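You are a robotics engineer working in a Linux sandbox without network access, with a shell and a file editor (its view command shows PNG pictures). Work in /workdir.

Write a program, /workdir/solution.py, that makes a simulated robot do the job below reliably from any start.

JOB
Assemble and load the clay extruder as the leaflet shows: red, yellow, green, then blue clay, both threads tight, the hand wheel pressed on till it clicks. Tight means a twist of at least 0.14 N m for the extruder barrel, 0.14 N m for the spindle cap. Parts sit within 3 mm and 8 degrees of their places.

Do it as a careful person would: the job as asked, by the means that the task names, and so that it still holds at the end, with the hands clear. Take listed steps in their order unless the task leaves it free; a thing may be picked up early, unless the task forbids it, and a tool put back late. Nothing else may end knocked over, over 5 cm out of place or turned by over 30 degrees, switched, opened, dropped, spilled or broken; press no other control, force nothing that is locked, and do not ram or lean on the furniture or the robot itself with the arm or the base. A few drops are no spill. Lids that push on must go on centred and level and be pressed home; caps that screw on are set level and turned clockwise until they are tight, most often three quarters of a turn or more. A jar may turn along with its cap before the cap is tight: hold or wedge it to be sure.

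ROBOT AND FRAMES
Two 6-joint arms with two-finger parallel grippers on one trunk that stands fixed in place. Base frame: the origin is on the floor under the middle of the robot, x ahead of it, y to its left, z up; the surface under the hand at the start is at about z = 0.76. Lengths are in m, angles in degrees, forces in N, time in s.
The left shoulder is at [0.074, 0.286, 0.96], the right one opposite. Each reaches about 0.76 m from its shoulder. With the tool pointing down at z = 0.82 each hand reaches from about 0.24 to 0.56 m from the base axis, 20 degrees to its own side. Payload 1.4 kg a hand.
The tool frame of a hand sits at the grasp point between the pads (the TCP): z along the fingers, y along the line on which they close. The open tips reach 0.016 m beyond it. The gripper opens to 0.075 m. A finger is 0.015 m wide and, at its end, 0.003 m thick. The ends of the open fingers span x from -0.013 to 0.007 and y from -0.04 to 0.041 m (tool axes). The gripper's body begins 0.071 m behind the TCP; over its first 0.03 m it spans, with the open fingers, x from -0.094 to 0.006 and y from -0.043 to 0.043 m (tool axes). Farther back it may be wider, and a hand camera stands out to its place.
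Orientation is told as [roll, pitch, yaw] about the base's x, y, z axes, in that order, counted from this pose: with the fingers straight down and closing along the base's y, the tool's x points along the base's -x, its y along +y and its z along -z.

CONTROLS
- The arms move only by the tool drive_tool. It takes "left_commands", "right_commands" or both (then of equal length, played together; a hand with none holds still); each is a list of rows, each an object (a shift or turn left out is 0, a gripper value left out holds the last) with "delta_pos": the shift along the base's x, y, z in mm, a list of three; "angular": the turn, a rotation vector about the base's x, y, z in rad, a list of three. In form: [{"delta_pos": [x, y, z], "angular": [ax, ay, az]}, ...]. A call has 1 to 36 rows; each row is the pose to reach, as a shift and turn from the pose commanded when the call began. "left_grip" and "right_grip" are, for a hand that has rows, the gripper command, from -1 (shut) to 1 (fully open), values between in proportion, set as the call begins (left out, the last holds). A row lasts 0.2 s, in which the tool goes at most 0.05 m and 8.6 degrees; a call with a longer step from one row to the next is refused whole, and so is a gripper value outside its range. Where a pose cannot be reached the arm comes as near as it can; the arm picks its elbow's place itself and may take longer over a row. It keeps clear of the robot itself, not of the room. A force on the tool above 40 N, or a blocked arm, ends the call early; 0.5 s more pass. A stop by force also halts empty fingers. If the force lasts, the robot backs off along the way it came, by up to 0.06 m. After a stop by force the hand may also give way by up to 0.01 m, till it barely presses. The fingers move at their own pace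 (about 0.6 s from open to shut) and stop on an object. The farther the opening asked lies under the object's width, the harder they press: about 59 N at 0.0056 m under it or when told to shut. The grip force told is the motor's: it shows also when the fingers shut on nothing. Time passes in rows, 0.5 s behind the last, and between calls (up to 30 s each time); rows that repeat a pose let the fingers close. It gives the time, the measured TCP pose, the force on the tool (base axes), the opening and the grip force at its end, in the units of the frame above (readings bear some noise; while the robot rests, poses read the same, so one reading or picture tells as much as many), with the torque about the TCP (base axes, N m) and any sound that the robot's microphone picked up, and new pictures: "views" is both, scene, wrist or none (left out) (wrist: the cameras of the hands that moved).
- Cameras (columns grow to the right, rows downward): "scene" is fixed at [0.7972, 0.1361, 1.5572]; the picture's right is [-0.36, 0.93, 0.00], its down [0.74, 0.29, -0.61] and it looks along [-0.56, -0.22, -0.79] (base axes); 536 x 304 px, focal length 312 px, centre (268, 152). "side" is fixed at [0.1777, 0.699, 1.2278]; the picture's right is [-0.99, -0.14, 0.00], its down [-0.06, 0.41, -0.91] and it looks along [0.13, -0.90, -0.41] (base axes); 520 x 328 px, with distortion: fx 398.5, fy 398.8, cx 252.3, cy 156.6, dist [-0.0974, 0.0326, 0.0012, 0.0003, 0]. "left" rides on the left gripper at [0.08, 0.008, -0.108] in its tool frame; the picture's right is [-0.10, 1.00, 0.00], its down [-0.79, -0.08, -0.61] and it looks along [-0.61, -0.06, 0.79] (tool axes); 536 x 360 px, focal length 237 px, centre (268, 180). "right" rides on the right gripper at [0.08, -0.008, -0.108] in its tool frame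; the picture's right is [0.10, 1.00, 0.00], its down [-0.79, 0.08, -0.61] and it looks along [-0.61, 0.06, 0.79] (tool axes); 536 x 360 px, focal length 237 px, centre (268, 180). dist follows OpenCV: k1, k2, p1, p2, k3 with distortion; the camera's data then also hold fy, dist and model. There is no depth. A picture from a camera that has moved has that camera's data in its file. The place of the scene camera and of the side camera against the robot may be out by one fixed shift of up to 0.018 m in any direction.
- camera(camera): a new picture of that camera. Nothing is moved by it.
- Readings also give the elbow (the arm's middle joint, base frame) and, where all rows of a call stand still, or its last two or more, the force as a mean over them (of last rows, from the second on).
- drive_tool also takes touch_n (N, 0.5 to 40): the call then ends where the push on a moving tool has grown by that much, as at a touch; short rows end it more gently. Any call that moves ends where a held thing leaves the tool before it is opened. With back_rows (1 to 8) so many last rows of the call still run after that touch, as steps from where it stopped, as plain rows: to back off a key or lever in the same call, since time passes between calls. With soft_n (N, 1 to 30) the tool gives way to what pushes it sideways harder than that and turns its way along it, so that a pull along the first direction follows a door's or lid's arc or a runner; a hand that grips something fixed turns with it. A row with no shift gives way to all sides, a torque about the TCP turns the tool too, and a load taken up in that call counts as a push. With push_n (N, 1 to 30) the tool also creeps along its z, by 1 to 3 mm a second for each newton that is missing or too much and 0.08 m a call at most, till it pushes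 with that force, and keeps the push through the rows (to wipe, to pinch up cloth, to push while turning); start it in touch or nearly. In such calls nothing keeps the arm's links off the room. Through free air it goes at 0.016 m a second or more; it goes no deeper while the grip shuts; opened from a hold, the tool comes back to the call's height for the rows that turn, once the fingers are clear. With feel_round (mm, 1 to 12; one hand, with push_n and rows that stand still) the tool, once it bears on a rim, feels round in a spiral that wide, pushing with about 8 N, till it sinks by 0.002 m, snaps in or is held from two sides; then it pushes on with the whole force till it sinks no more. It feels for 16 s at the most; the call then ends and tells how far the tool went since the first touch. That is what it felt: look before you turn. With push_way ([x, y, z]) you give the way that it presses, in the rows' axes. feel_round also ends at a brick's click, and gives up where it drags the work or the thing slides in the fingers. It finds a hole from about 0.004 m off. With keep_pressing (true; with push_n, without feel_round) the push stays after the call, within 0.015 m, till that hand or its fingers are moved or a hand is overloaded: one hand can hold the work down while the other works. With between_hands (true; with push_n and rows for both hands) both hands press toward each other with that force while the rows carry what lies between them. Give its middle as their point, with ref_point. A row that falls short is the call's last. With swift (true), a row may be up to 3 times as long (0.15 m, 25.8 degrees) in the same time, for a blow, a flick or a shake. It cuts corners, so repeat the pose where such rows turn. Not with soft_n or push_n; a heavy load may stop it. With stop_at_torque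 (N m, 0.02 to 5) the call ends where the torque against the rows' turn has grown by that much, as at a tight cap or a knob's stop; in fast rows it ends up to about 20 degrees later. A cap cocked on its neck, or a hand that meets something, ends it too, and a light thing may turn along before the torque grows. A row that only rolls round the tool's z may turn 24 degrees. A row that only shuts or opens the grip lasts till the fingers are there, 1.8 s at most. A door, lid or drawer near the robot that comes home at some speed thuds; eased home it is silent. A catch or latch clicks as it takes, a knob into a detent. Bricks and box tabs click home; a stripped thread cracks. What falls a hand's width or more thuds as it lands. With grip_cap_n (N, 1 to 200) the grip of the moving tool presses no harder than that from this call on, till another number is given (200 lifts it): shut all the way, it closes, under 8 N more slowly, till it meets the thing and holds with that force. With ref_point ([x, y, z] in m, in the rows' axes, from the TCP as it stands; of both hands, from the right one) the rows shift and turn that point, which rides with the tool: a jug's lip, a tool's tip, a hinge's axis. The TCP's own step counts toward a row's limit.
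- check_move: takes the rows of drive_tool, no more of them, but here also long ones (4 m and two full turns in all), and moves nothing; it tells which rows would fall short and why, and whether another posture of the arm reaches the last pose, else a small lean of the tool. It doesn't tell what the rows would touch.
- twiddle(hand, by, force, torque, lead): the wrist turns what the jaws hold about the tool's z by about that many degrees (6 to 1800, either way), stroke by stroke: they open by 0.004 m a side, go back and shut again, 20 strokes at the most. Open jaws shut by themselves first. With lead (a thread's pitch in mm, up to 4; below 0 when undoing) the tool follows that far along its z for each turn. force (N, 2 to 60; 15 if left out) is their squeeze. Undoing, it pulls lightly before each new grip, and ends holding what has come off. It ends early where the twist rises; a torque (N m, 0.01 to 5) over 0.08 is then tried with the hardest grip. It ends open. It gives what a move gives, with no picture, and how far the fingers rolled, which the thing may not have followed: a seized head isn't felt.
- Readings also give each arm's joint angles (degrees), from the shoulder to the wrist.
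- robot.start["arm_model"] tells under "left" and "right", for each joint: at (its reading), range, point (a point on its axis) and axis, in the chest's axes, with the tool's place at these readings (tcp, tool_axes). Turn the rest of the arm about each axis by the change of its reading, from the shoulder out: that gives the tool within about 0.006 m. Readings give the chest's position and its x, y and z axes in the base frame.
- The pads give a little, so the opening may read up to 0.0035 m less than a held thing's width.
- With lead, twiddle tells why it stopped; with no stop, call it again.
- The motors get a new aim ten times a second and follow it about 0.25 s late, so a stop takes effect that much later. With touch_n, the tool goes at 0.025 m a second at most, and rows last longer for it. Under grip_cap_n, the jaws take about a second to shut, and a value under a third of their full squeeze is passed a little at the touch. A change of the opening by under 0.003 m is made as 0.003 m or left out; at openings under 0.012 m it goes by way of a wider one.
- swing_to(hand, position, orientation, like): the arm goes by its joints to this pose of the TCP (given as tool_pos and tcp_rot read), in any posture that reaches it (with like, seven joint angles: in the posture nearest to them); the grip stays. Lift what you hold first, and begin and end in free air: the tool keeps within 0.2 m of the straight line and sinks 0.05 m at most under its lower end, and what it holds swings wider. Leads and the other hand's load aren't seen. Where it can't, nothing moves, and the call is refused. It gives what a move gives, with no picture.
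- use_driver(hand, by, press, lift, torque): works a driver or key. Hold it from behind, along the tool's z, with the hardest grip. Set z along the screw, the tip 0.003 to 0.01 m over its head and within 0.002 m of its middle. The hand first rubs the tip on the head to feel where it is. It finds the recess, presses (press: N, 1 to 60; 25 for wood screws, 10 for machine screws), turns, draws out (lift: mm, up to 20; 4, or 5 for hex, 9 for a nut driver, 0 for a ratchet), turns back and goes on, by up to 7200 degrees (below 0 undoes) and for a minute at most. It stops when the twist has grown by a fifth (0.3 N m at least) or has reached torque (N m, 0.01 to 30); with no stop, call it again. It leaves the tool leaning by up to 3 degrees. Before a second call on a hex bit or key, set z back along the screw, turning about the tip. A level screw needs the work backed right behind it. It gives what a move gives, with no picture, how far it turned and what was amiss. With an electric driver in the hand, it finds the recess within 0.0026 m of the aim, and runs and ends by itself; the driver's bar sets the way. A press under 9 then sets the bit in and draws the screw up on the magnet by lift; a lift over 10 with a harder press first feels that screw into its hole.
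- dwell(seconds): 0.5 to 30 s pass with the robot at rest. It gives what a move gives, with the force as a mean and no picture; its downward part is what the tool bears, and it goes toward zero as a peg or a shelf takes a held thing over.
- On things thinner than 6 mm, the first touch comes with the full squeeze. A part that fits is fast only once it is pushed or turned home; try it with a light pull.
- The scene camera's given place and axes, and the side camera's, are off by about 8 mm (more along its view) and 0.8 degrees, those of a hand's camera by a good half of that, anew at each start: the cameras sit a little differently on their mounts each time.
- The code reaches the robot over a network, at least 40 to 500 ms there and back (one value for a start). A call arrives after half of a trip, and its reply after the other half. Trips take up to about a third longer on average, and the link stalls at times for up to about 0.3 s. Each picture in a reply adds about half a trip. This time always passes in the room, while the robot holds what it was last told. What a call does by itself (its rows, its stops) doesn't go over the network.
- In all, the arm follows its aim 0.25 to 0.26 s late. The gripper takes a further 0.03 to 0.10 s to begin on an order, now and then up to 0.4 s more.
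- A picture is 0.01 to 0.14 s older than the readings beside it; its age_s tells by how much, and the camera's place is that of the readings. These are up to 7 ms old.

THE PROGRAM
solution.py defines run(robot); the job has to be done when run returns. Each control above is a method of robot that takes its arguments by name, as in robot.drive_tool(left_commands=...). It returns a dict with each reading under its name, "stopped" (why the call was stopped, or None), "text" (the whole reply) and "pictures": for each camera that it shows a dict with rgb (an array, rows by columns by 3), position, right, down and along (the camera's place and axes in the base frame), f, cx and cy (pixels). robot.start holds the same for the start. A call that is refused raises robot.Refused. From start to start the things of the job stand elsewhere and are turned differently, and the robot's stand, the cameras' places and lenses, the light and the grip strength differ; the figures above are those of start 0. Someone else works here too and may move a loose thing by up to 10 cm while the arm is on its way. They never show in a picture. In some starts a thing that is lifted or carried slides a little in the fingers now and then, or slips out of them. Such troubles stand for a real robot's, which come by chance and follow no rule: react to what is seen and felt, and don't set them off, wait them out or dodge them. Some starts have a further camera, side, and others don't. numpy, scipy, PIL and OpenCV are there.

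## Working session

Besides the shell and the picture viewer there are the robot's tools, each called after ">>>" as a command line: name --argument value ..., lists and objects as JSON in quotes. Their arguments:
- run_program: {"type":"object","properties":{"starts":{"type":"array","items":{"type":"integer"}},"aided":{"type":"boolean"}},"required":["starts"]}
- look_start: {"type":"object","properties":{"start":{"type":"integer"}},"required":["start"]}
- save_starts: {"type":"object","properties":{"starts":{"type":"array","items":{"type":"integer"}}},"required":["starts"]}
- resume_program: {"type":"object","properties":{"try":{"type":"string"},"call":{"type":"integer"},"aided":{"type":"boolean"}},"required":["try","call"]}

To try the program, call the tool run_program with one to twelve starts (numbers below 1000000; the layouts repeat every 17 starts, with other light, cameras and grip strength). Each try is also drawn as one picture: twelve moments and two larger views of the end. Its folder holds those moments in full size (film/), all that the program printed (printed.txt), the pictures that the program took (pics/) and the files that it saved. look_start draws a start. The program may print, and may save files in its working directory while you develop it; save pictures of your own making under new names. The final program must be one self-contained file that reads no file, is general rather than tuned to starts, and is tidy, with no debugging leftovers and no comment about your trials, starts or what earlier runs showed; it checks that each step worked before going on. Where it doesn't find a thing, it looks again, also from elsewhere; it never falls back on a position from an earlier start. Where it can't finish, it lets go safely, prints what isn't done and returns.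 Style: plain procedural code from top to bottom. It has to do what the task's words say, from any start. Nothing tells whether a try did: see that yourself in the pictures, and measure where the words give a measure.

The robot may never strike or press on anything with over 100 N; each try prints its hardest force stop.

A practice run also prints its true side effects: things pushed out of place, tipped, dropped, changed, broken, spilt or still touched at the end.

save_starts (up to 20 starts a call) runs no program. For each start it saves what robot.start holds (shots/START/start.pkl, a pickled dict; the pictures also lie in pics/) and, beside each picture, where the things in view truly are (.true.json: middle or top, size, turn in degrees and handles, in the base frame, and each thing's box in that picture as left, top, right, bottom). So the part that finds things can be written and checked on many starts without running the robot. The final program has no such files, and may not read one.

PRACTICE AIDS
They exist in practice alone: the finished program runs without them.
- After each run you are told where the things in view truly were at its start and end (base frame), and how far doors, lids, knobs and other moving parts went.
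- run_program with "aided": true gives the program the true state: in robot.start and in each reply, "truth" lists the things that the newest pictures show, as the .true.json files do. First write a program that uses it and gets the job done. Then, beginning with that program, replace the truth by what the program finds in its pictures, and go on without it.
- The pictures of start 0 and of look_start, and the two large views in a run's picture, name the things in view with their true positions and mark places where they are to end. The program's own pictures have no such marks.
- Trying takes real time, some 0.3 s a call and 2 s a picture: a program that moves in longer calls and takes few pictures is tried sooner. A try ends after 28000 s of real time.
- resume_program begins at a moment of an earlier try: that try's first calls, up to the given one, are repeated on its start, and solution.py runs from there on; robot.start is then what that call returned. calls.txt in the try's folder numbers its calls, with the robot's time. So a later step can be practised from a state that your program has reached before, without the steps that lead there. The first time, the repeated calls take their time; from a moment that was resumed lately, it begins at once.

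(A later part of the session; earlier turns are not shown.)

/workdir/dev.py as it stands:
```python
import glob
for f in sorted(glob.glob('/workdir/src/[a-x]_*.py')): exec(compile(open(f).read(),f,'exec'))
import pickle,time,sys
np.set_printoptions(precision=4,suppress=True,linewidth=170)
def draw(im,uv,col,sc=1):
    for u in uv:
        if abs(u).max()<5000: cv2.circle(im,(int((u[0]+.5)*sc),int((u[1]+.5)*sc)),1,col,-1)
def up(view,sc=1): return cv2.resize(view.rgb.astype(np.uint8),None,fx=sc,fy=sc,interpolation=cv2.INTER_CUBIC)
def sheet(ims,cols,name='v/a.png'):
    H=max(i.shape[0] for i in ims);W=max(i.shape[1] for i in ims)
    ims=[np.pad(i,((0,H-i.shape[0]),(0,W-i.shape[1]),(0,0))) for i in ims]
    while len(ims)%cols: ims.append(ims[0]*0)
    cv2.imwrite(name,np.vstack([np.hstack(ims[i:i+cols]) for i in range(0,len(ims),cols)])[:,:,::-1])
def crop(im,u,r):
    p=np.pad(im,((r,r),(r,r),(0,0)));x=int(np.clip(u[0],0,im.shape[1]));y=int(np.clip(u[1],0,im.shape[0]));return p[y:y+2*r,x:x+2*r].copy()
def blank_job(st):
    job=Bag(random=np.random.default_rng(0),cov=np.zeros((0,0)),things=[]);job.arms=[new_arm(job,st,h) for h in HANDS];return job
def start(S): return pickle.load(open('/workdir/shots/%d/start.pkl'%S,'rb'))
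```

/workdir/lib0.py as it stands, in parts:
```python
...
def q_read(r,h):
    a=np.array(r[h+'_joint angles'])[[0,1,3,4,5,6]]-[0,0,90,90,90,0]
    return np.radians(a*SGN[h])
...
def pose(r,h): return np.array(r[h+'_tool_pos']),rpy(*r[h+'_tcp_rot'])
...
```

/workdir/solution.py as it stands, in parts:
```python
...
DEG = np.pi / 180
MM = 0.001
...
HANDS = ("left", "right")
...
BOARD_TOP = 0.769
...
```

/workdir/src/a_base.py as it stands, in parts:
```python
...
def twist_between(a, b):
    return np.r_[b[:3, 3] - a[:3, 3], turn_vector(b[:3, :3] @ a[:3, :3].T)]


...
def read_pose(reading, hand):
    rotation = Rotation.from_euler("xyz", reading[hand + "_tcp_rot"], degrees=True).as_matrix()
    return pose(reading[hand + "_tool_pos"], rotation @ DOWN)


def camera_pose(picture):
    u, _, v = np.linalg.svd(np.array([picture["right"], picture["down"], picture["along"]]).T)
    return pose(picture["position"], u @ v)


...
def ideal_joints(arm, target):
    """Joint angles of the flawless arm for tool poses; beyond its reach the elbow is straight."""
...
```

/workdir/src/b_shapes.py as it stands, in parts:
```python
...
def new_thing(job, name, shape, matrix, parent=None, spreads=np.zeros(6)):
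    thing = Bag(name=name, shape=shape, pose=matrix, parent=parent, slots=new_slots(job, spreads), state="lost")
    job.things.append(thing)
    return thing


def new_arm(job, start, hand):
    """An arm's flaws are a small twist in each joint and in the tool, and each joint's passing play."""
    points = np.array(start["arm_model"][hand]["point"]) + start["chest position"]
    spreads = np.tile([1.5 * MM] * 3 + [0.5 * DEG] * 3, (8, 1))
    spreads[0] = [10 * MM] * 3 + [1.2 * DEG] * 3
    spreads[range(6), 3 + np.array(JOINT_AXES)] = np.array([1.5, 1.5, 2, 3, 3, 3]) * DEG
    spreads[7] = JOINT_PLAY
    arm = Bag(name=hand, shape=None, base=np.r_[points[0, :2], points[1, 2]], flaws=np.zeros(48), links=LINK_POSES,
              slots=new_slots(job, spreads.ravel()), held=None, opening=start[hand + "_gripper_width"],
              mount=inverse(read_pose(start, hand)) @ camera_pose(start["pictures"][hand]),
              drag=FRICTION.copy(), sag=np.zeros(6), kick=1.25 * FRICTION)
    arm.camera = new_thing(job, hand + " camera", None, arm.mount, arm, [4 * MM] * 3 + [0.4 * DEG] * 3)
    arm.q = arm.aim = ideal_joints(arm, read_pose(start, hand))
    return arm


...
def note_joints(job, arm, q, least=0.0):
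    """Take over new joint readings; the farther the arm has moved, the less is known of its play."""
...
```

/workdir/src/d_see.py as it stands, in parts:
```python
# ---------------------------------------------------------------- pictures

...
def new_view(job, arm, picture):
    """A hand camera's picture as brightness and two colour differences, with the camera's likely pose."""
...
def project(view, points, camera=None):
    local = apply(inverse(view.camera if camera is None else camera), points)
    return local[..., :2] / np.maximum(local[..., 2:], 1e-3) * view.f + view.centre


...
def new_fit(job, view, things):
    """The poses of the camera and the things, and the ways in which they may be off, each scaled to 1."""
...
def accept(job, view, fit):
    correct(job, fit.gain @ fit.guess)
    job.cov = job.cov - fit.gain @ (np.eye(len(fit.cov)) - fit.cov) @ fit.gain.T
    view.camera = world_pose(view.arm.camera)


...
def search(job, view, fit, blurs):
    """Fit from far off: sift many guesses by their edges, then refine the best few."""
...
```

View /workdir/v/a.png

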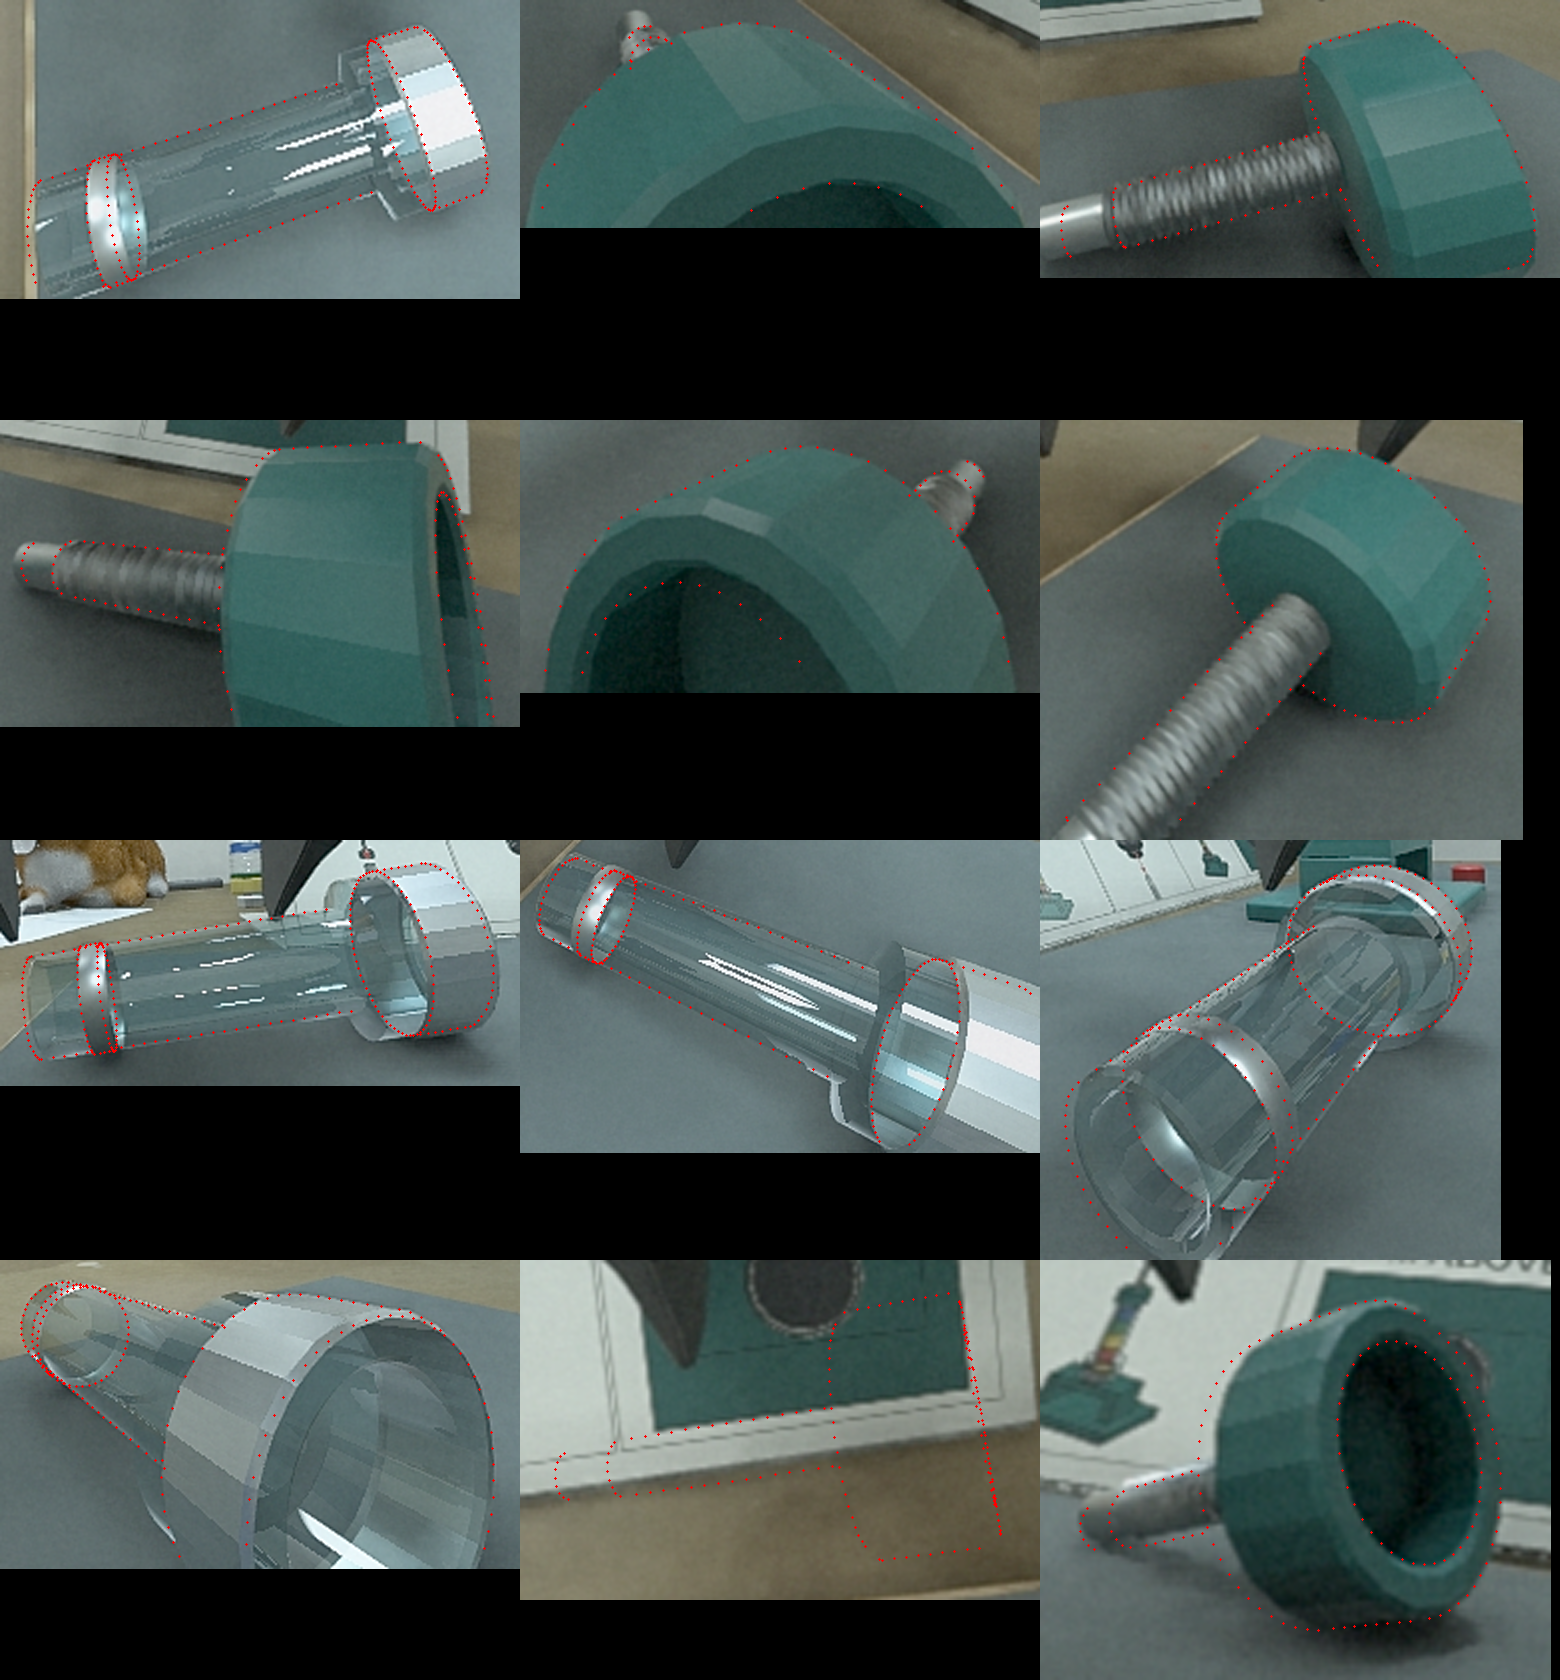

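```bash
cd /workdir && cat > t13.py <<'EOF'
from dev import *
import lib0
L=pickle.load(open('runs/007_start10/log.pkl','rb'));st=start(10)
job=blank_job(st);job.board=new_thing(job,'mat',MAT,pose([.42,.01,BOARD_TOP]));job.stand=new_thing(job,'stand',STAND,pose([.47,.01,BOARD_TOP]));job.stand.state='loose'
for arm in job.arms:
    v=new_view(job,arm,st['pictures'][arm.name]);fit=search(job,v,new_fit(job,v,[arm]),(5,3,2));accept(job,v,fit);print(fit.support,twist_between(arm.mount,arm.camera.pose)/[MM,MM,MM,DEG,DEG,DEG])
ims=[]
for e in L:
    r=e['r']
    if 'time_s' in r:
        last=r
        for arm in job.arms: note_joints(job,arm,ideal_joints(arm,read_pose(r,arm.name)));arm.opening=r[arm.name+'_gripper_width']
    for h,p in r.get('pictures',{}).items():
        arm=job.arms[HANDS.index(h)];q0=arm.q;t=time.time();v=new_view(job,arm,p);c0=v.camera
        f0=new_fit(job,v,[job.board,job.stand]);fit=search(job,v,f0,(7,7,4,4,2.5))
        print(e['n'],h,(arm.q/DEG).round(),((arm.q-q0)/DEG).round(1),[round(m.support,2) for m in fit.matches],[len(m.points) for m in fit.matches],(twist_between(c0,fit.camera)/[MM,MM,MM,DEG,DEG,DEG]).round(1),round(fit.guess@fit.guess,1),round(time.time()-t,2))
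        if fit.support>.5: accept(job,v,fit)
        if e['n']>=46:
            im=up(v);draw(im,project(v,np.vstack([m.points for m in fit.matches]),fit.camera),(255,0,0));draw(im,project(v,np.array([[.513,-.157,.783]])),(255,255,0));ims.append(im)
for arm in job.arms: print((arm.flaws.reshape(8,6)/[MM,MM,MM,DEG,DEG,DEG]).round(1))
sheet(ims,2)
EOF
python3 t13.py
```

```text
0.9446106939596208 [ 2.684  -0.558  -0.8715  0.0884  0.1354 -0.0736]
0.9316269352011298 [-0.5126  6.9014  2.4679 -0.2309 -0.1174  0.0903]
4 left [-24.  15.   2. -46.   0.   1.] [-0.   0.1 -0.1 -0.3  0.1  0.1] [np.float64(0.96), np.float64(0.63)] [111, 202] [ 2.   6.5  4.4  0.4  1.  -1. ] 0.5 0.48
6 left [-53.  53. -57.  -8.  22.  61.] [-0.   0.4 -0.9  1.1  0.6  1. ] [np.float64(0.95), np.float64(0.83)] [138, 199] [-6.9 -4.9 -8.   0.2 -0.8 -0.2] 5.0 0.5
8 left [-18.  62. -59. -15. -35. -71.] [ 0.  -0.1 -0.1 -0.6 -0.2 -0.5] [np.float64(0.88), np.float64(0.85)] [131, 202] [ 2.4  2.2  3.8 -0.3 -1.   0.5] 2.9 0.49
10 left [-54.  15.  12. -53.  35.  50.] [ 0.1  0.1 -0.1 -0.2  0.5  0.7] [np.float64(0.87), np.float64(0.84)] [108, 207] [-2.1 -0.2 -3.2  0.4  0.1 -0.2] 3.1 0.49
12 left [-44.  46. -38. -13.  -2. -28.] [-0.  -0.2  0.3  0.1 -0.2 -0.6] [np.float64(0.81), np.float64(0.74)] [107, 212] [-1.8 -1.4  1.6 -0.2 -0.6 -0.2] 4.1 0.51
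14 left [-25.  34. -24.  -7.  -7.  68.] [ 0.   0.1 -0.   0.  -0.   0.5] [np.float64(0.82), np.float64(0.75)] [130, 233] [-5.2 -1.1  0.4 -0.3 -0.6 -0.4] 7.3 0.52
16 left [-26.  28.   1. -34. -29. -79.] [ 0.  -0.1  0.3 -0.3 -0.1 -0.2] [np.float64(0.81), np.float64(0.82)] [143, 221] [-1.   3.6 -0.2 -0.2 -0.   0.5] 6.1 0.52
19 right [ 36.  34. -31. -22.   1.  -1.] [-0.1 -0.1  0.3 -0.2  0.   0. ] [np.float64(0.91), np.float64(0.79)] [144, 207] [-21.3  12.1  -0.5   1.7  -4.2  -3.4] 7.0 0.51
21 right [ 56.  25.  -5. -18. -37. -93.] [-0.1 -0.3  0.4 -0.2 -0.2 -0.6] [np.float64(0.86), np.float64(0.87)] [130, 200] [-2.5  3.3 -4.6  0.5  0.5  0.2] 5.0 0.49
23 right [ 13.  46. -37. -11.  46.  84.] [-0.1  0.4 -0.4  0.3  0.3  0.9] [np.float64(0.88), np.float64(0.81)] [155, 199] [ 1.6 -4.9 -3.1  0.3  0.3  0. ] 3.5 0.5
25 right [ 34.  -1.  39. -85.   7.   6.] [-0.1  0.   0.1 -0.8 -0.3 -0.8] [np.float64(0.83), np.float64(0.84)] [122, 165] [ 0.5 -2.5  2.1 -0.4 -0.   0.1] 1.5 0.44
27 right [ 24.  18.  17. -52.  36.  60.] [-0.1  0.1 -0.1  0.5  0.4  0.9] [np.float64(0.82), np.float64(0.79)] [146, 196] [-0.3  0.6 -0.7  0.3 -0.1  0. ] 1.8 0.47
29 right [ 33.  49. -43.  -7.  -6. -77.] [-0.   0.1 -0.2  0.   0.  -0.4] [np.float64(0.74), np.float64(0.67)] [103, 228] [-1.6 -0.7 -1.6  0.3 -0.4 -0.1] 5.9 0.51
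31 right [ 40.  33. -26. -10.   8.  74.] [-0.1 -0.1  0.2 -0.1 -0.1  0.7] [np.float64(0.87), np.float64(0.73)] [129, 209] [-0.2 -0.3  2.1 -0.1 -0.3 -0.2] 1.8 0.48
34 left [ -12.   16.   55. -119.   18.   16.] [ 0.   0.3 -0.2 -0.8  0.1  0.2] [np.float64(0.14), np.float64(0.28)] [80, 5] [-0.9  1.8 -0.6  0.4  0.2 -0. ] 0.9 0.38
36 left [  2.  38.   8. -50.   6.  42.] [ 0.1  0.2 -0.2  0.5 -0.   0.1] [np.float64(0.86), np.float64(0.0)] [57, 0] [-0.6 -3.2 -0.8 -0.2  0.2 -0.4] 2.6 0.37
38 left [  2.  20.  41. -99. -34. -34.] [-0.   0.1  0.1 -0.7 -0.2 -0.5] [np.float64(0.88), np.float64(0.55)] [128, 194] [-0.6 -2.4 -3.1  0.4  0.3  0. ] 7.4 0.46
40 left [-19.  28.  23. -52.  47.  89.] [ 0.2  0.  -0.   0.3  0.5  0.8] [np.float64(0.75), np.float64(0.0)] [79, 0] [-0.2 -1.2  0.4 -0.1  0.1 -0.2] 1.0 0.37
42 left [  -5.   17.   70. -147.   18.   11.] [-0.   0.1 -0.2 -0.5 -0.3 -0.2] [np.float64(0.56), np.float64(0.0)] [86, 0] [-1.4  0.9 -1.7  0.2  0.3  0.4] 2.5 0.33
44 left [  -4.   21.   48. -110.   19.   21.] [-0.   0.2 -0.6  0.8  0.4  0.3] [np.float64(0.75), np.float64(0.0)] [71, 0] [-0.8  1.1 -0.2  0.2  0.2  0. ] 1.4 0.36
46 right [   5.   13.   72. -134.  -12.   -4.] [-0.   0.2 -0.1 -1.3 -0.   0. ] [np.float64(0.28), np.float64(0.54)] [100, 7] [-0.1  0.1 -1.1 -0.   0.2  0. ] 0.3 0.4
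48 right [ 14.  30.  31. -62. -52. -77.] [-0.1  0.  -0.1  0.7 -0.5 -0.6] [np.float64(0.84), np.float64(0.0)] [64, 0] [-1.5  0.1 -0.3 -0.1  0.4  0.2] 0.7 0.34
50 right [ 13.  73. -61. -19.  -5. -22.] [-0.   1.  -1.2  1.4  0.3  0.4] [np.float64(0.23), np.float64(0.0)] [49, 1] [ 6.8 -2.8  9.2  0.4 -1.6 -0.5] 26.5 0.36
52 right [  14.   32.   39. -131.   -1.    3.] [-0.1  0.1  1.3 -0.9  0.1  0.4] [np.float64(0.63), np.float64(0.74)] [48, 34] [-6.5 -1.3 -7.4 -0.3  1.5  0.2] 16.0 0.39
[[-1.5  6.1  2.  -0.1 -1.3 -0.2]
 [ 1.  -0.2  0.  -0.3  0.9  0. ]
 [ 0.2 -0.2  0.9 -0.1  0.6  0.2]
 [ 1.9 -0.2  0.4 -0.1  0.2  0.1]
 [ 0.5 -0.2 -1.4 -0.2  0.  -0.1]
 [ 0.5 -1.2  0.1  0.  -0.2 -0.9]
 [ 1.3  0.  -0.   0.2  0.2  0. ]
 [ 0.   0.   0.   0.   0.  -0. ]]
[[-24.5  -4.5   0.5  -0.1  -1.4   0.2]
 [  0.1   0.1  -0.1  -0.2   1.3  -0. ]
 [  0.3   0.1  -0.2  -0.1  -0.4  -0.1]
 [  1.    0.1   0.1  -0.2  -3.8   0. ]
 [ -0.2   0.1   1.1  -0.6  -0.2   0. ]
 [ -0.1   1.4   0.6   0.   -0.3  -3.3]
 [  1.4  -0.   -0.6  -0.1   0.2   0.1]
 [  0.    0.    0.    0.    0.    0. ]]
```

View /workdir/v/a.png

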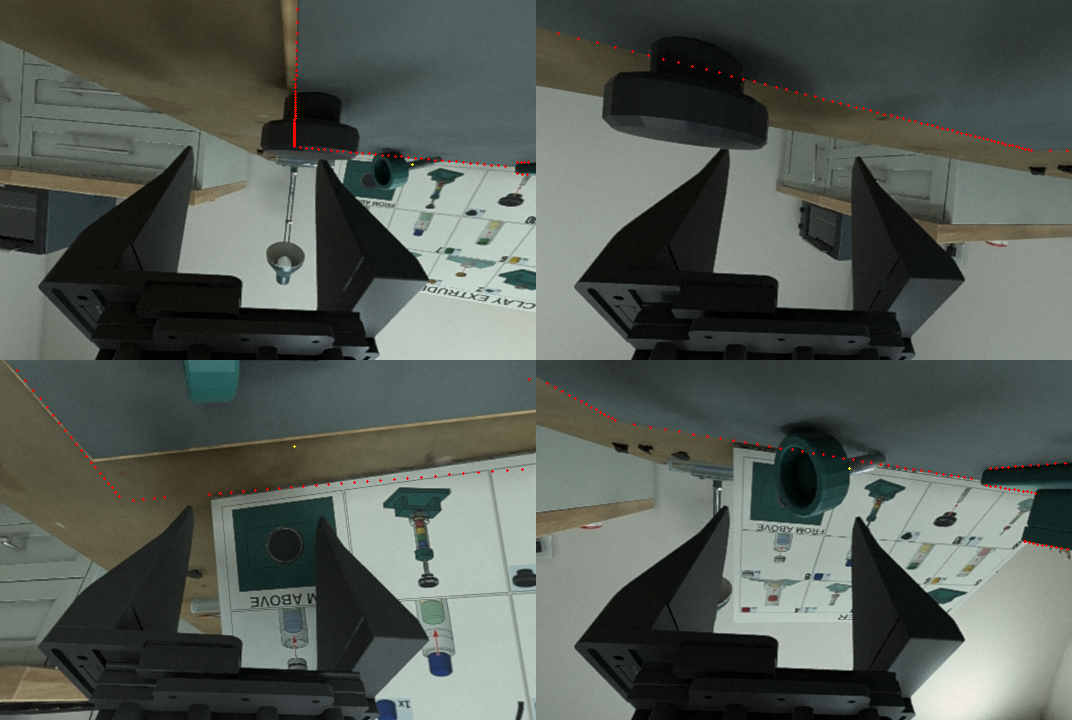

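```bash
cd /workdir && cat > t14.py <<'EOF'
from dev import *
import lib0
L=pickle.load(open('runs/007_start10/log.pkl','rb'));st=start(10);job=blank_job(st)
for e in L:
    r=e['r']
    if 'time_s' in r: last=r
    for h,p in r.get('pictures',{}).items():
        arm=job.arms[HANDS.index(h)];T=read_pose(last,h);C=camera_pose(p);d=twist_between(T@arm.mount,C)
        print(e['n'],h,(lib0.q_read(last,h)/DEG).round(),((ideal_joints(arm,T)-lib0.q_read(last,h))/DEG).round(1),p.get('age_s'),(d/[MM,MM,MM,DEG,DEG,DEG]).round(1),last[h+'_force'])
print(L[49]['r']['truth']);print({k:v for k,v in L[49]['r']['pictures']['right'].items() if k!='rgb'});print(L[48]['r'])
EOF
python3 t14.py | cut -c1-1500
```

```text
4 left [-24.  15.   2. -46.   0.   1.] [ 0.   0.1 -0.  -0.  -0.1 -0. ] 0.045 [ 1.1 -0.6 -0.4 -0.  -0.3  0.1] [-5.1, 2.9, -2.7]
6 left [-53.  53. -56.  -9.  21.  60.] [ 0.  -0.1  0.1 -0.  -0.1 -0. ] 0.03 [ 0.3 -0.7  0.3  0.4 -0.2  1. ] [-6.1, 9.3, -3.5]
8 left [-18.  62. -60. -15. -35. -70.] [ 0.  -0.1  0.2 -0.2  0.   0.1] 0.04 [ 3.1 -1.1  0.8 -0.4 -0.9 -0.5] [-10.7, 2.8, -1.2]
10 left [-54.  15.  12. -53.  35.  49.] [ 0.   0.  -0.1  0.1  0.  -0. ] 0.037 [ 1.8 -1.4 -0.6 -0.3 -0.5  0.8] [4.0, -6.1, 1.4]
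12 left [-44.  46. -38. -13.  -2. -28.] [ 0.1  0.1 -0.1  0.1 -0.   0. ] 0.042 [ 0.3  0.9  0.   0.1  0.3 -0.7] [-9.1, 6.7, -3.1]
14 left [-25.  34. -24.  -7.  -6.  68.] [ 0.   0.  -0.1  0.1 -0.1 -0. ] 0.041 [ 1.1 -0.8 -0.3  0.1  0.1  0.5] [7.3, -4.3, 2.6]
16 left [-26.  28.   0. -34. -29. -79.] [-0.  -0.  -0.  -0.1 -0.   0. ] 0.054 [ 0.1 -0.1 -0.4 -0.2 -0.2 -0.2] [7.9, -1.8, 0.2]
19 right [ 36.  34. -31. -22.   1.  -0.] [-0.   0.  -0.2  0.2  0.  -0. ] 0.047 [-0.  -0.5 -0.6  0.  -0.  -0. ] [-8.3, -5.9, -3.6]
21 right [ 56.  26.  -6. -17. -37. -92.] [ 0.   0.1 -0.   0.1 -0.1 -0. ] 0.047 [ 1.2 -0.1 -0.4  0.2 -0.5 -0.6] [4.5, 7.0, 1.4]
23 right [ 13.  46. -37. -11.  46.  83.] [ 0.   0.   0.  -0.  -0.   0.1] 0.039 [ 1.9  0.3 -1.3  0.3 -0.3  0.5] [-11.7, -0.8, -2.1]
25 right [ 34.  -1.  39. -85.   7.   6.] [ 0.  -0.1  0.   0.  -0.1 -0. ] 0.047 [ 0.7  1.7 -0.4  0.6 -0.2 -0.9] [6.4, 2.1, 1.4]
27 right [ 24.  18.  17. -53.  36.  59.] [-0. -0.  0.  0.  0.  0.] 0.054 [ 0.5 -0.2 -0.7  0.2  0.1  0.8] [-8.3, -0.7, -1.4]
29 right [ 33.  49. -43.  -7.  -6. -77.] [ 0.   0.  -0.1  0.1 -0.  -0.1] 0.035 [ 0.9  0.7  0.2  0.1 -0.1 -0.4] [-9.8, -7.1, -2.7]
31 right [ 40.  33. -26. -10.   8.  73.] [-0.   0.1 -0.1  0.1  0.1 -0. ] 0.048 [ 1.4 -0.6  0.1 -0.  -0.1  0.5] [6.7, 5.3, 1.8]
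34 left [ -12.   15.   55. -118.   18.   16.] [-0.  -0.  -0.   0.1  0.   0.1] 0.025 [ 3.5 -0.9 -0.2 -0.3 -0.8  0.2] [1.5, 1.1, 4.0]
36 left [  2.  37.   8. -51.   6.  42.] [-0.   0.  -0.1  0.1 -0.   0. ] 0.022 [-0.2  0.1  0.5 -0.1  0.5  0.2] [-8.0, -1.4, 0.3]
38 left [  2.  20.  40. -99. -34. -33.] [-0.  -0.1 -0.1  0.1  0.  -0. ] 0.029 [ 2.3  0.3 -0.6  0.1 -0.8 -0.5] [5.2, -0.1, -2.1]
40 left [-20.  28.  24. -53.  47.  88.] [-0.  -0.  -0.1  0.  -0.   0. ] 0.024 [ 1.5  1.5 -0.4  0.3 -0.5  0.7] [-4.9, 4.0, 1.0]
42 left [  -5.   17.   71. -146.   18.   11.] [ 0.   0.   0.  -0.   0.  -0.1] 0.044 [ 2.8 -0.3  0.6 -0.1 -0.6 -0.4] [1.3, 0.5, 5.2]
44 left [  -4.   21.   49. -111.   18.   21.] [-0.  -0.1  0.   0.  -0.   0.1] 0.027 [ 1.3 -0.3  0.4  0.1  0.3  0.4] [-5.5, 3.0, 3.2]
46 right [   5.   13.   72. -133.  -12.   -4.] [-0.1 -0.  -0.1  0.1  0.  -0. ] 0.034 [ 4.   0.2 -0.1  0.1 -1.2 -0.1] [1.7, -1.8, 4.4]
48 right [ 14.  30.  31. -63. -52. -76.] [-0.  -0.   0.1 -0.1 -0.   0.1] 0.051 [-0.7 -1.7 -0.2 -0.6  0.1 -0.5] [-3.7, -5.2, 1.3]
50 right [ 13.  72. -59. -20.  -6. -22.] [ 0.  -0.   0.1  0.   0.   0.1] 0.056 [-1.9 -1.1 -0.9 -0.   1.3  0.4] [-0.3, -1.7, 0.9]
52 right [  15.   32.   38. -130.   -2.    2.] [-0.  -0.1 -0.   0.1  0.1  0. ] 0.038 [-5.6 -2.8 -4.1 -0.4  0.4  0.2] [3.0, 1.4, -3.8]
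[{'name': 'brass die', 'centre': [0.332, -0.037, 0.774], 'size': [0.022, 0.022, 0.011], 'yaw': 174.0, 'tilt': 0, 'foot_top_z': [0.769, 0.78]}, {'name': 'clay pellet', 'centre': [0.436, -0.088, 0.778], 'size': [0.019, 0.019, 0.018], 'yaw': 75.0, 'tilt': 0, 'foot_top_z': [0.769, 0.787]}, {'name': 'clay pellet', 'centre': [0.342, 0.085, 0.778], 'size': [0.019, 0.019, 0.018], 'yaw': 78.0, 'tilt': 0, 'foot_top_z': [0.769, 0.787]}, {'name': 'clay pellet', 'centre': [0.303, 0.038, 0.778], 'size': [0.019, 0.019, 0.018], 'yaw': 2.0, 'tilt': 0, 'foot_top_z': [0.769, 0.787]}, {'name': 'clay pellet', 'centre': [0.335, 0.146, 0.778], 'size': [0.019, 0.019, 0.018], 'yaw': -7.0, 'tilt': 0, 'foot_top_z': [0.769, 0.787]}, {'name': 'piston', 'centre': [0.362, 0.293, 0.776], 'size': [0.02, 0.02, 0.014], 'yaw': 60.0, 'tilt': 0, 'foot_top_z': [0.769, 0.783]}, {'name': 'extruder barrel', 'centre': [0.416, 0.235, 0.788], 'size': [0.044, 0.044, 0.108], 'yaw': 22.0, 'tilt': 95, 'foot_top_z': [0.757, 0.819]}, {'name': 'spindle cap', 'centre': [0.513, -0.157, 0.783], 'size': [0.04, 0.04, 0.072], 'yaw': 60.0, 'tilt': 107, 'foot_top_z': [0.752, 0.814]}, {'name': 'hand wheel', 'centre': [0.349, -0.278, 0.782], 'size': [0.044, 0.044, 0.026], 'yaw': -61.0, 'tilt': 0, 'foot_top_z': [0.769, 0.795]}, {'name': 'extruder leaflet', 'centre': [0.7, -0.003, 0.893], 'size': [0.42, 0.193, 0.265], 'yaw': -86.0, 'tilt': 0, 'foot_top_z': [0.76, 1.025]}, {'name': 'extruder stand', 'centre': [0.47, 0.01, 0.799], 'size': [
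{'position': array([ 0.4636, -0.1711,  0.8948]), 'right': array([ 0.0565,  0.9967, -0.057 ]), 'down': array([0.7079, 0.0003, 0.7064]), 'along': array([ 0.7041, -0.0802, -0.7055]), 'f': 237.1, 'cx': 268.0, 'cy': 180.0, 'age_s': 0.056}
{'stopped': None, 'time_s': 118.0, 'left_tool_pos': [0.4428, 0.3074, 0.7912], 'left_tcp_rot': [-0.8, -43.9, 24.1], 'left_force': [-4.0, 1.4, 1.9], 'left_ft_torque': [-0.05, -0.06, -0.13], 'left_gripper_width': 0.0749, 'left_grasp_force': 0.1, 'left_joint angles': [4.6, 21.3, 0.0, 138.0, -19.7, 108.7, 21.4], 'left_elbow': [0.1758, 0.2912, 1.206], 'right_tool_pos': [0.5597, -0.1811, 0.8006], 'right_tcp_rot': [-2.3, -8.8, -9.0], 'right_force': [-0.3, -1.7, 0.9], 'right_ft_torque': [-0.07, -0.01, -0.03], 'right_gripper_width': 0.0749, 'right_grasp_force': 0.0, 'right_joint angles': [13.3, 72.2, 0.0, 30.6, 69.9, 95.5, 22.2], 'right_elbow': [0.3239, -0.2371, 1.041], "right joints allow a turn about the tool's z of": [100.0, -140.0], 'chest position': [-0.0, 0.0, 0.9599], 'chest axes': [[1.0, 0.0, 0.0], [0.0, 1.0, 0.0], [0.0, 0.0, 1.0]], 'truth': [{'name': 'brass die', 'centre': [0.332, -0.037, 0.774], 'size': [0.022, 0.022, 0.011], 'yaw': 174.0, 'tilt': 0, 'foot_top_z': [0.769, 0.78]}, {'name': 'clay pellet', 'centre': [0.436, -0.088, 0.778], 'size': [0.019, 0.019, 0.018], 'yaw': 75.0, 'tilt': 0, 'foot_top_z': [0.769, 0.787]}, {'name': 'clay pellet', 'centre': [0.342, 0.085, 0.778], 'size': [0.019, 0.019, 0.018], 'yaw': 78.0, 'tilt': 0, 'foot_top_z': [0.769, 0.787]}, {'name': 'clay pellet', 'centre': [0.303, 0.038, 0.778], 'size': [0.019, 0.019, 0.018], 'yaw': 2.0, 'tilt': 0, 'foot_top_z': [0.769, 0.787]}, {'name': 'clay pellet', 'centre': [0.335, 0.146, 0.778], 'size': [0.019, 0.0
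```

```bash
cd /workdir && ls && wc -l src/*.py exp/*.py old/src1/*.py && cat src/a_base.py
```

```text
__pycache__
build.py
dev.py
exp
kin0.py
lib0.py
mont.py
old
pics
runs
sfm.py
shots
solution.py
src
start0
t1.py
t10.py
t11.py
t12.py
t13.py
t14.py
t2.py
t3.py
t4.py
t5.py
t6.py
t7.py
t8.py
t9.py
t_truth.py
v
vis0.py
  215 src/a_base.py
  223 src/b_shapes.py
    1 src/c_move.py
  191 src/d_see.py
   81 exp/common.py
   36 exp/e1.py
   26 exp/e2.py
  183 old/src1/a_base.py
  208 old/src1/b_move.py
  299 old/src1/c_see.py
 1463 total
"""Assemble and load the clay extruder with two soft arms and their hand cameras."""
from types import SimpleNamespace as Bag

import cv2
import numpy as np
from scipy.linalg import block_diag
from scipy.spatial import ConvexHull
from scipy.spatial.transform import Rotation

# ---------------------------------------------------------------- geometry

EX, EY, EZ = np.eye(3)
DEG = np.pi / 180
MM = 0.001


class Trouble(Exception):
    """A step did not work out."""


def norm(v):
    return np.linalg.norm(v, axis=-1)


def unit(v):
    return v / (np.linalg.norm(v, axis=-1, keepdims=True) + 1e-12)


def level(v):
    return v * np.array([1, 1, 0])


def heading(angle):
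    return np.array([np.cos(angle), np.sin(angle), 0])


def bearing(v):
    return np.arctan2(v[..., 1], v[..., 0])


def wrapped(angle):
    return (angle + np.pi) % (2 * np.pi) - np.pi


def angle_between(a, b):
    return np.arccos(np.clip((unit(a) * unit(b)).sum(-1), -1, 1))


def turn(vector):
    return Rotation.from_rotvec(vector).as_matrix()


def turn_vector(matrix):
    return Rotation.from_matrix(matrix).as_rotvec()


def least_turn(a, b):
    """The smallest rotation vector that takes direction a to direction b."""
    across = np.cross(a, b)
    return (unit(across) if norm(across) > 1e-9 else EX) * angle_between(a, b)


def pose(position=(0, 0, 0), rotation=np.eye(3)):
    matrix = np.eye(4)
    matrix[:3, :3], matrix[:3, 3] = rotation, position
    return matrix


def along_axis(position, axis):
    return pose(position, turn(least_turn(EZ, axis)))


def inverse(matrix):
    return pose(-matrix[:3, :3].T @ matrix[:3, 3], matrix[:3, :3].T)


def apply(matrix, points):
    return np.asarray(points) @ matrix[:3, :3].T + matrix[:3, 3]


def shifted(matrix, shift):
    return pose(matrix[:3, 3] + shift, matrix[:3, :3])


def twisted(matrix, twist):
    """The pose shifted by twist[:3] and turned about its own origin by twist[3:]."""
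    return pose(matrix[:3, 3] + twist[:3], turn(twist[3:]) @ matrix[:3, :3])


def twist_between(a, b):
    return np.r_[b[:3, 3] - a[:3, 3], turn_vector(b[:3, :3] @ a[:3, :3].T)]


def swung(matrix, pivot, vector):
    """The pose turned about a point."""
    rotation = turn(vector)
    return pose(pivot - rotation @ pivot, rotation) @ matrix


def carried_twist(axes, lever):
    """How a twist, told in these axes, shifts and turns the point at the end of the lever."""
    return np.block([[axes, np.cross(axes.T, lever).T], [np.zeros((3, 3)), axes]])


def hull(points):
    """A convex solid as the planes round it."""
    return np.unique(ConvexHull(points).equations.round(6), axis=0)


def box(x, y, z):
    return hull([(a * MM, b * MM, c * MM) for a in x for b in y for c in z])


def drum(radius, bottom, top):
    return hull([(heading(a) * radius + EZ * z) * MM for a in np.arange(16) * np.pi / 8 for z in (bottom, top)])


def distance_to(solids, points):
    return np.min([(points @ planes[:, :3].T + planes[:, 3]).max(-1) for planes in solids], 0)


def behind(solids, eye, points, margin):
    """Which points the solids, grown by the margin, hide from the eye."""
    hidden = np.zeros(len(points), bool)
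    for planes in solids:
        slope = (points - eye) @ planes[:, :3].T + 1e-12
        crossing = (margin - planes[:, 3] - planes[:, :3] @ eye) / slope
        hidden |= np.where(slope < 0, crossing, 0).max(1) < np.where(slope > 0, crossing, 1).clip(max=1).min(1)
    return hidden


# ---------------------------------------------------------------- arms

HANDS = ("left", "right")
SIDE = {"left": 1, "right": -1}
DOWN = np.diag([-1.0, 1.0, -1.0])
LINKS = np.array([[0, 0, 0], [0.02, 0, 0], [0, 0, 0.264], [0.245, 0, 0.06], [0, 0, -0.074], [0, 0, 0]])
TOOL = pose((-0.044, 0, -0.1663), DOWN)
LINK_POSES = [pose(link) for link in LINKS] + [TOOL]
JOINT_AXES = (2, 1, 1, 1, 0, 2)
Q_LOW = np.array([-110, -80, -68, -178, -88, -118]) * DEG
Q_HIGH = np.array([110, 110, 85, -2, 88, 118]) * DEG


def tool_rotation(yaw, lean):
    """Fingers that close level and lean from straight down toward the heading yaw."""
    return turn(EZ * yaw) @ turn(-EY * lean) @ DOWN


def read_pose(reading, hand):
    rotation = Rotation.from_euler("xyz", reading[hand + "_tcp_rot"], degrees=True).as_matrix()
    return pose(reading[hand + "_tool_pos"], rotation @ DOWN)


def camera_pose(picture):
    u, _, v = np.linalg.svd(np.array([picture["right"], picture["down"], picture["along"]]).T)
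    return pose(picture["position"], u @ v)


def frames(arm, q, true=True):
    """Poses of the six joints and the tool, truly or as read, for one set of joint angles or many."""
    q = np.asarray(q) + (arm.flaws[-6:] if true else 0)
    chain, matrix = [], pose(arm.base)
    for j, link in enumerate(arm.links if true else LINK_POSES):
        matrix = matrix @ link
        if j < 6:
            a, b = (JOINT_AXES[j] + 1) % 3, (JOINT_AXES[j] + 2) % 3
            joint = np.tile(np.eye(4), q.shape[:-1] + (1, 1))
            joint[..., a, a] = joint[..., b, b] = np.cos(q[..., j])
            joint[..., b, a] = np.sin(q[..., j])
            joint[..., a, b] = -joint[..., b, a]
            matrix = matrix @ joint
        chain.append(matrix)
    return chain


def tool_pose(arm, q=None):
    return frames(arm, arm.q if q is None else q)[6]


def jacobian(arm, point):
    """Shift of a point on the hand, and the hand's turn, for each joint's turn."""
    return np.array([np.r_[np.cross(frame[:3, axis], point - frame[:3, 3]), frame[:3, axis]]
                     for frame, axis in zip(frames(arm, arm.q), JOINT_AXES)]).T


def ideal_joints(arm, target):
    """Joint angles of the flawless arm for tool poses; beyond its reach the elbow is straight."""
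    wrist = target @ inverse(TOOL)
    m, w = wrist[..., :3, :3], wrist[..., :3, 3] - arm.base
    swing = bearing(w)
    c, s = np.cos(swing)[..., None], np.sin(swing)[..., None]
    ahead, aside = c * m[..., 0, :] + s * m[..., 1, :], c * m[..., 1, :] - s * m[..., 0, :]
    pitch = np.arctan2(ahead[..., 2], m[..., 2, 2])
    x = norm(w[..., :2]) - LINKS[1, 0] - LINKS[4, 2] * np.sin(pitch)
    z = w[..., 2] - LINKS[4, 2] * np.cos(pitch)
    upper, fore = LINKS[2, 2], norm(LINKS[3])
    bend = np.arccos(np.clip((x * x + z * z - upper ** 2 - fore ** 2) / (2 * upper * fore), -1, 1))
    shoulder = np.arctan2(x, z) - np.arctan2(fore * np.sin(bend), upper + fore * np.cos(bend))
    elbow = bend - np.arctan2(LINKS[3, 0], LINKS[3, 2])
    return np.stack([swing, shoulder, elbow, pitch - shoulder - elbow,
                     -np.arcsin(np.clip(aside[..., 2], -1, 1)), np.arctan2(aside[..., 0], aside[..., 1])], -1)


def slack(q):
    """How far the joints are from their nearest limit."""
    return np.minimum(q - Q_LOW, Q_HIGH - q).min(-1)


def joints_for(arm, target):
    """Joint readings that bring the true tool to each target, and their slack (below 0: out of reach)."""
    q = ideal_joints(arm, target)
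    for _ in range(5):
        q = ideal_joints(arm, target @ np.linalg.inv(tool_pose(arm, q)) @ frames(arm, q, False)[6])
    return q, np.where(norm((tool_pose(arm, q) - target)[..., :3, 3]) < MM, slack(q), -1)
```

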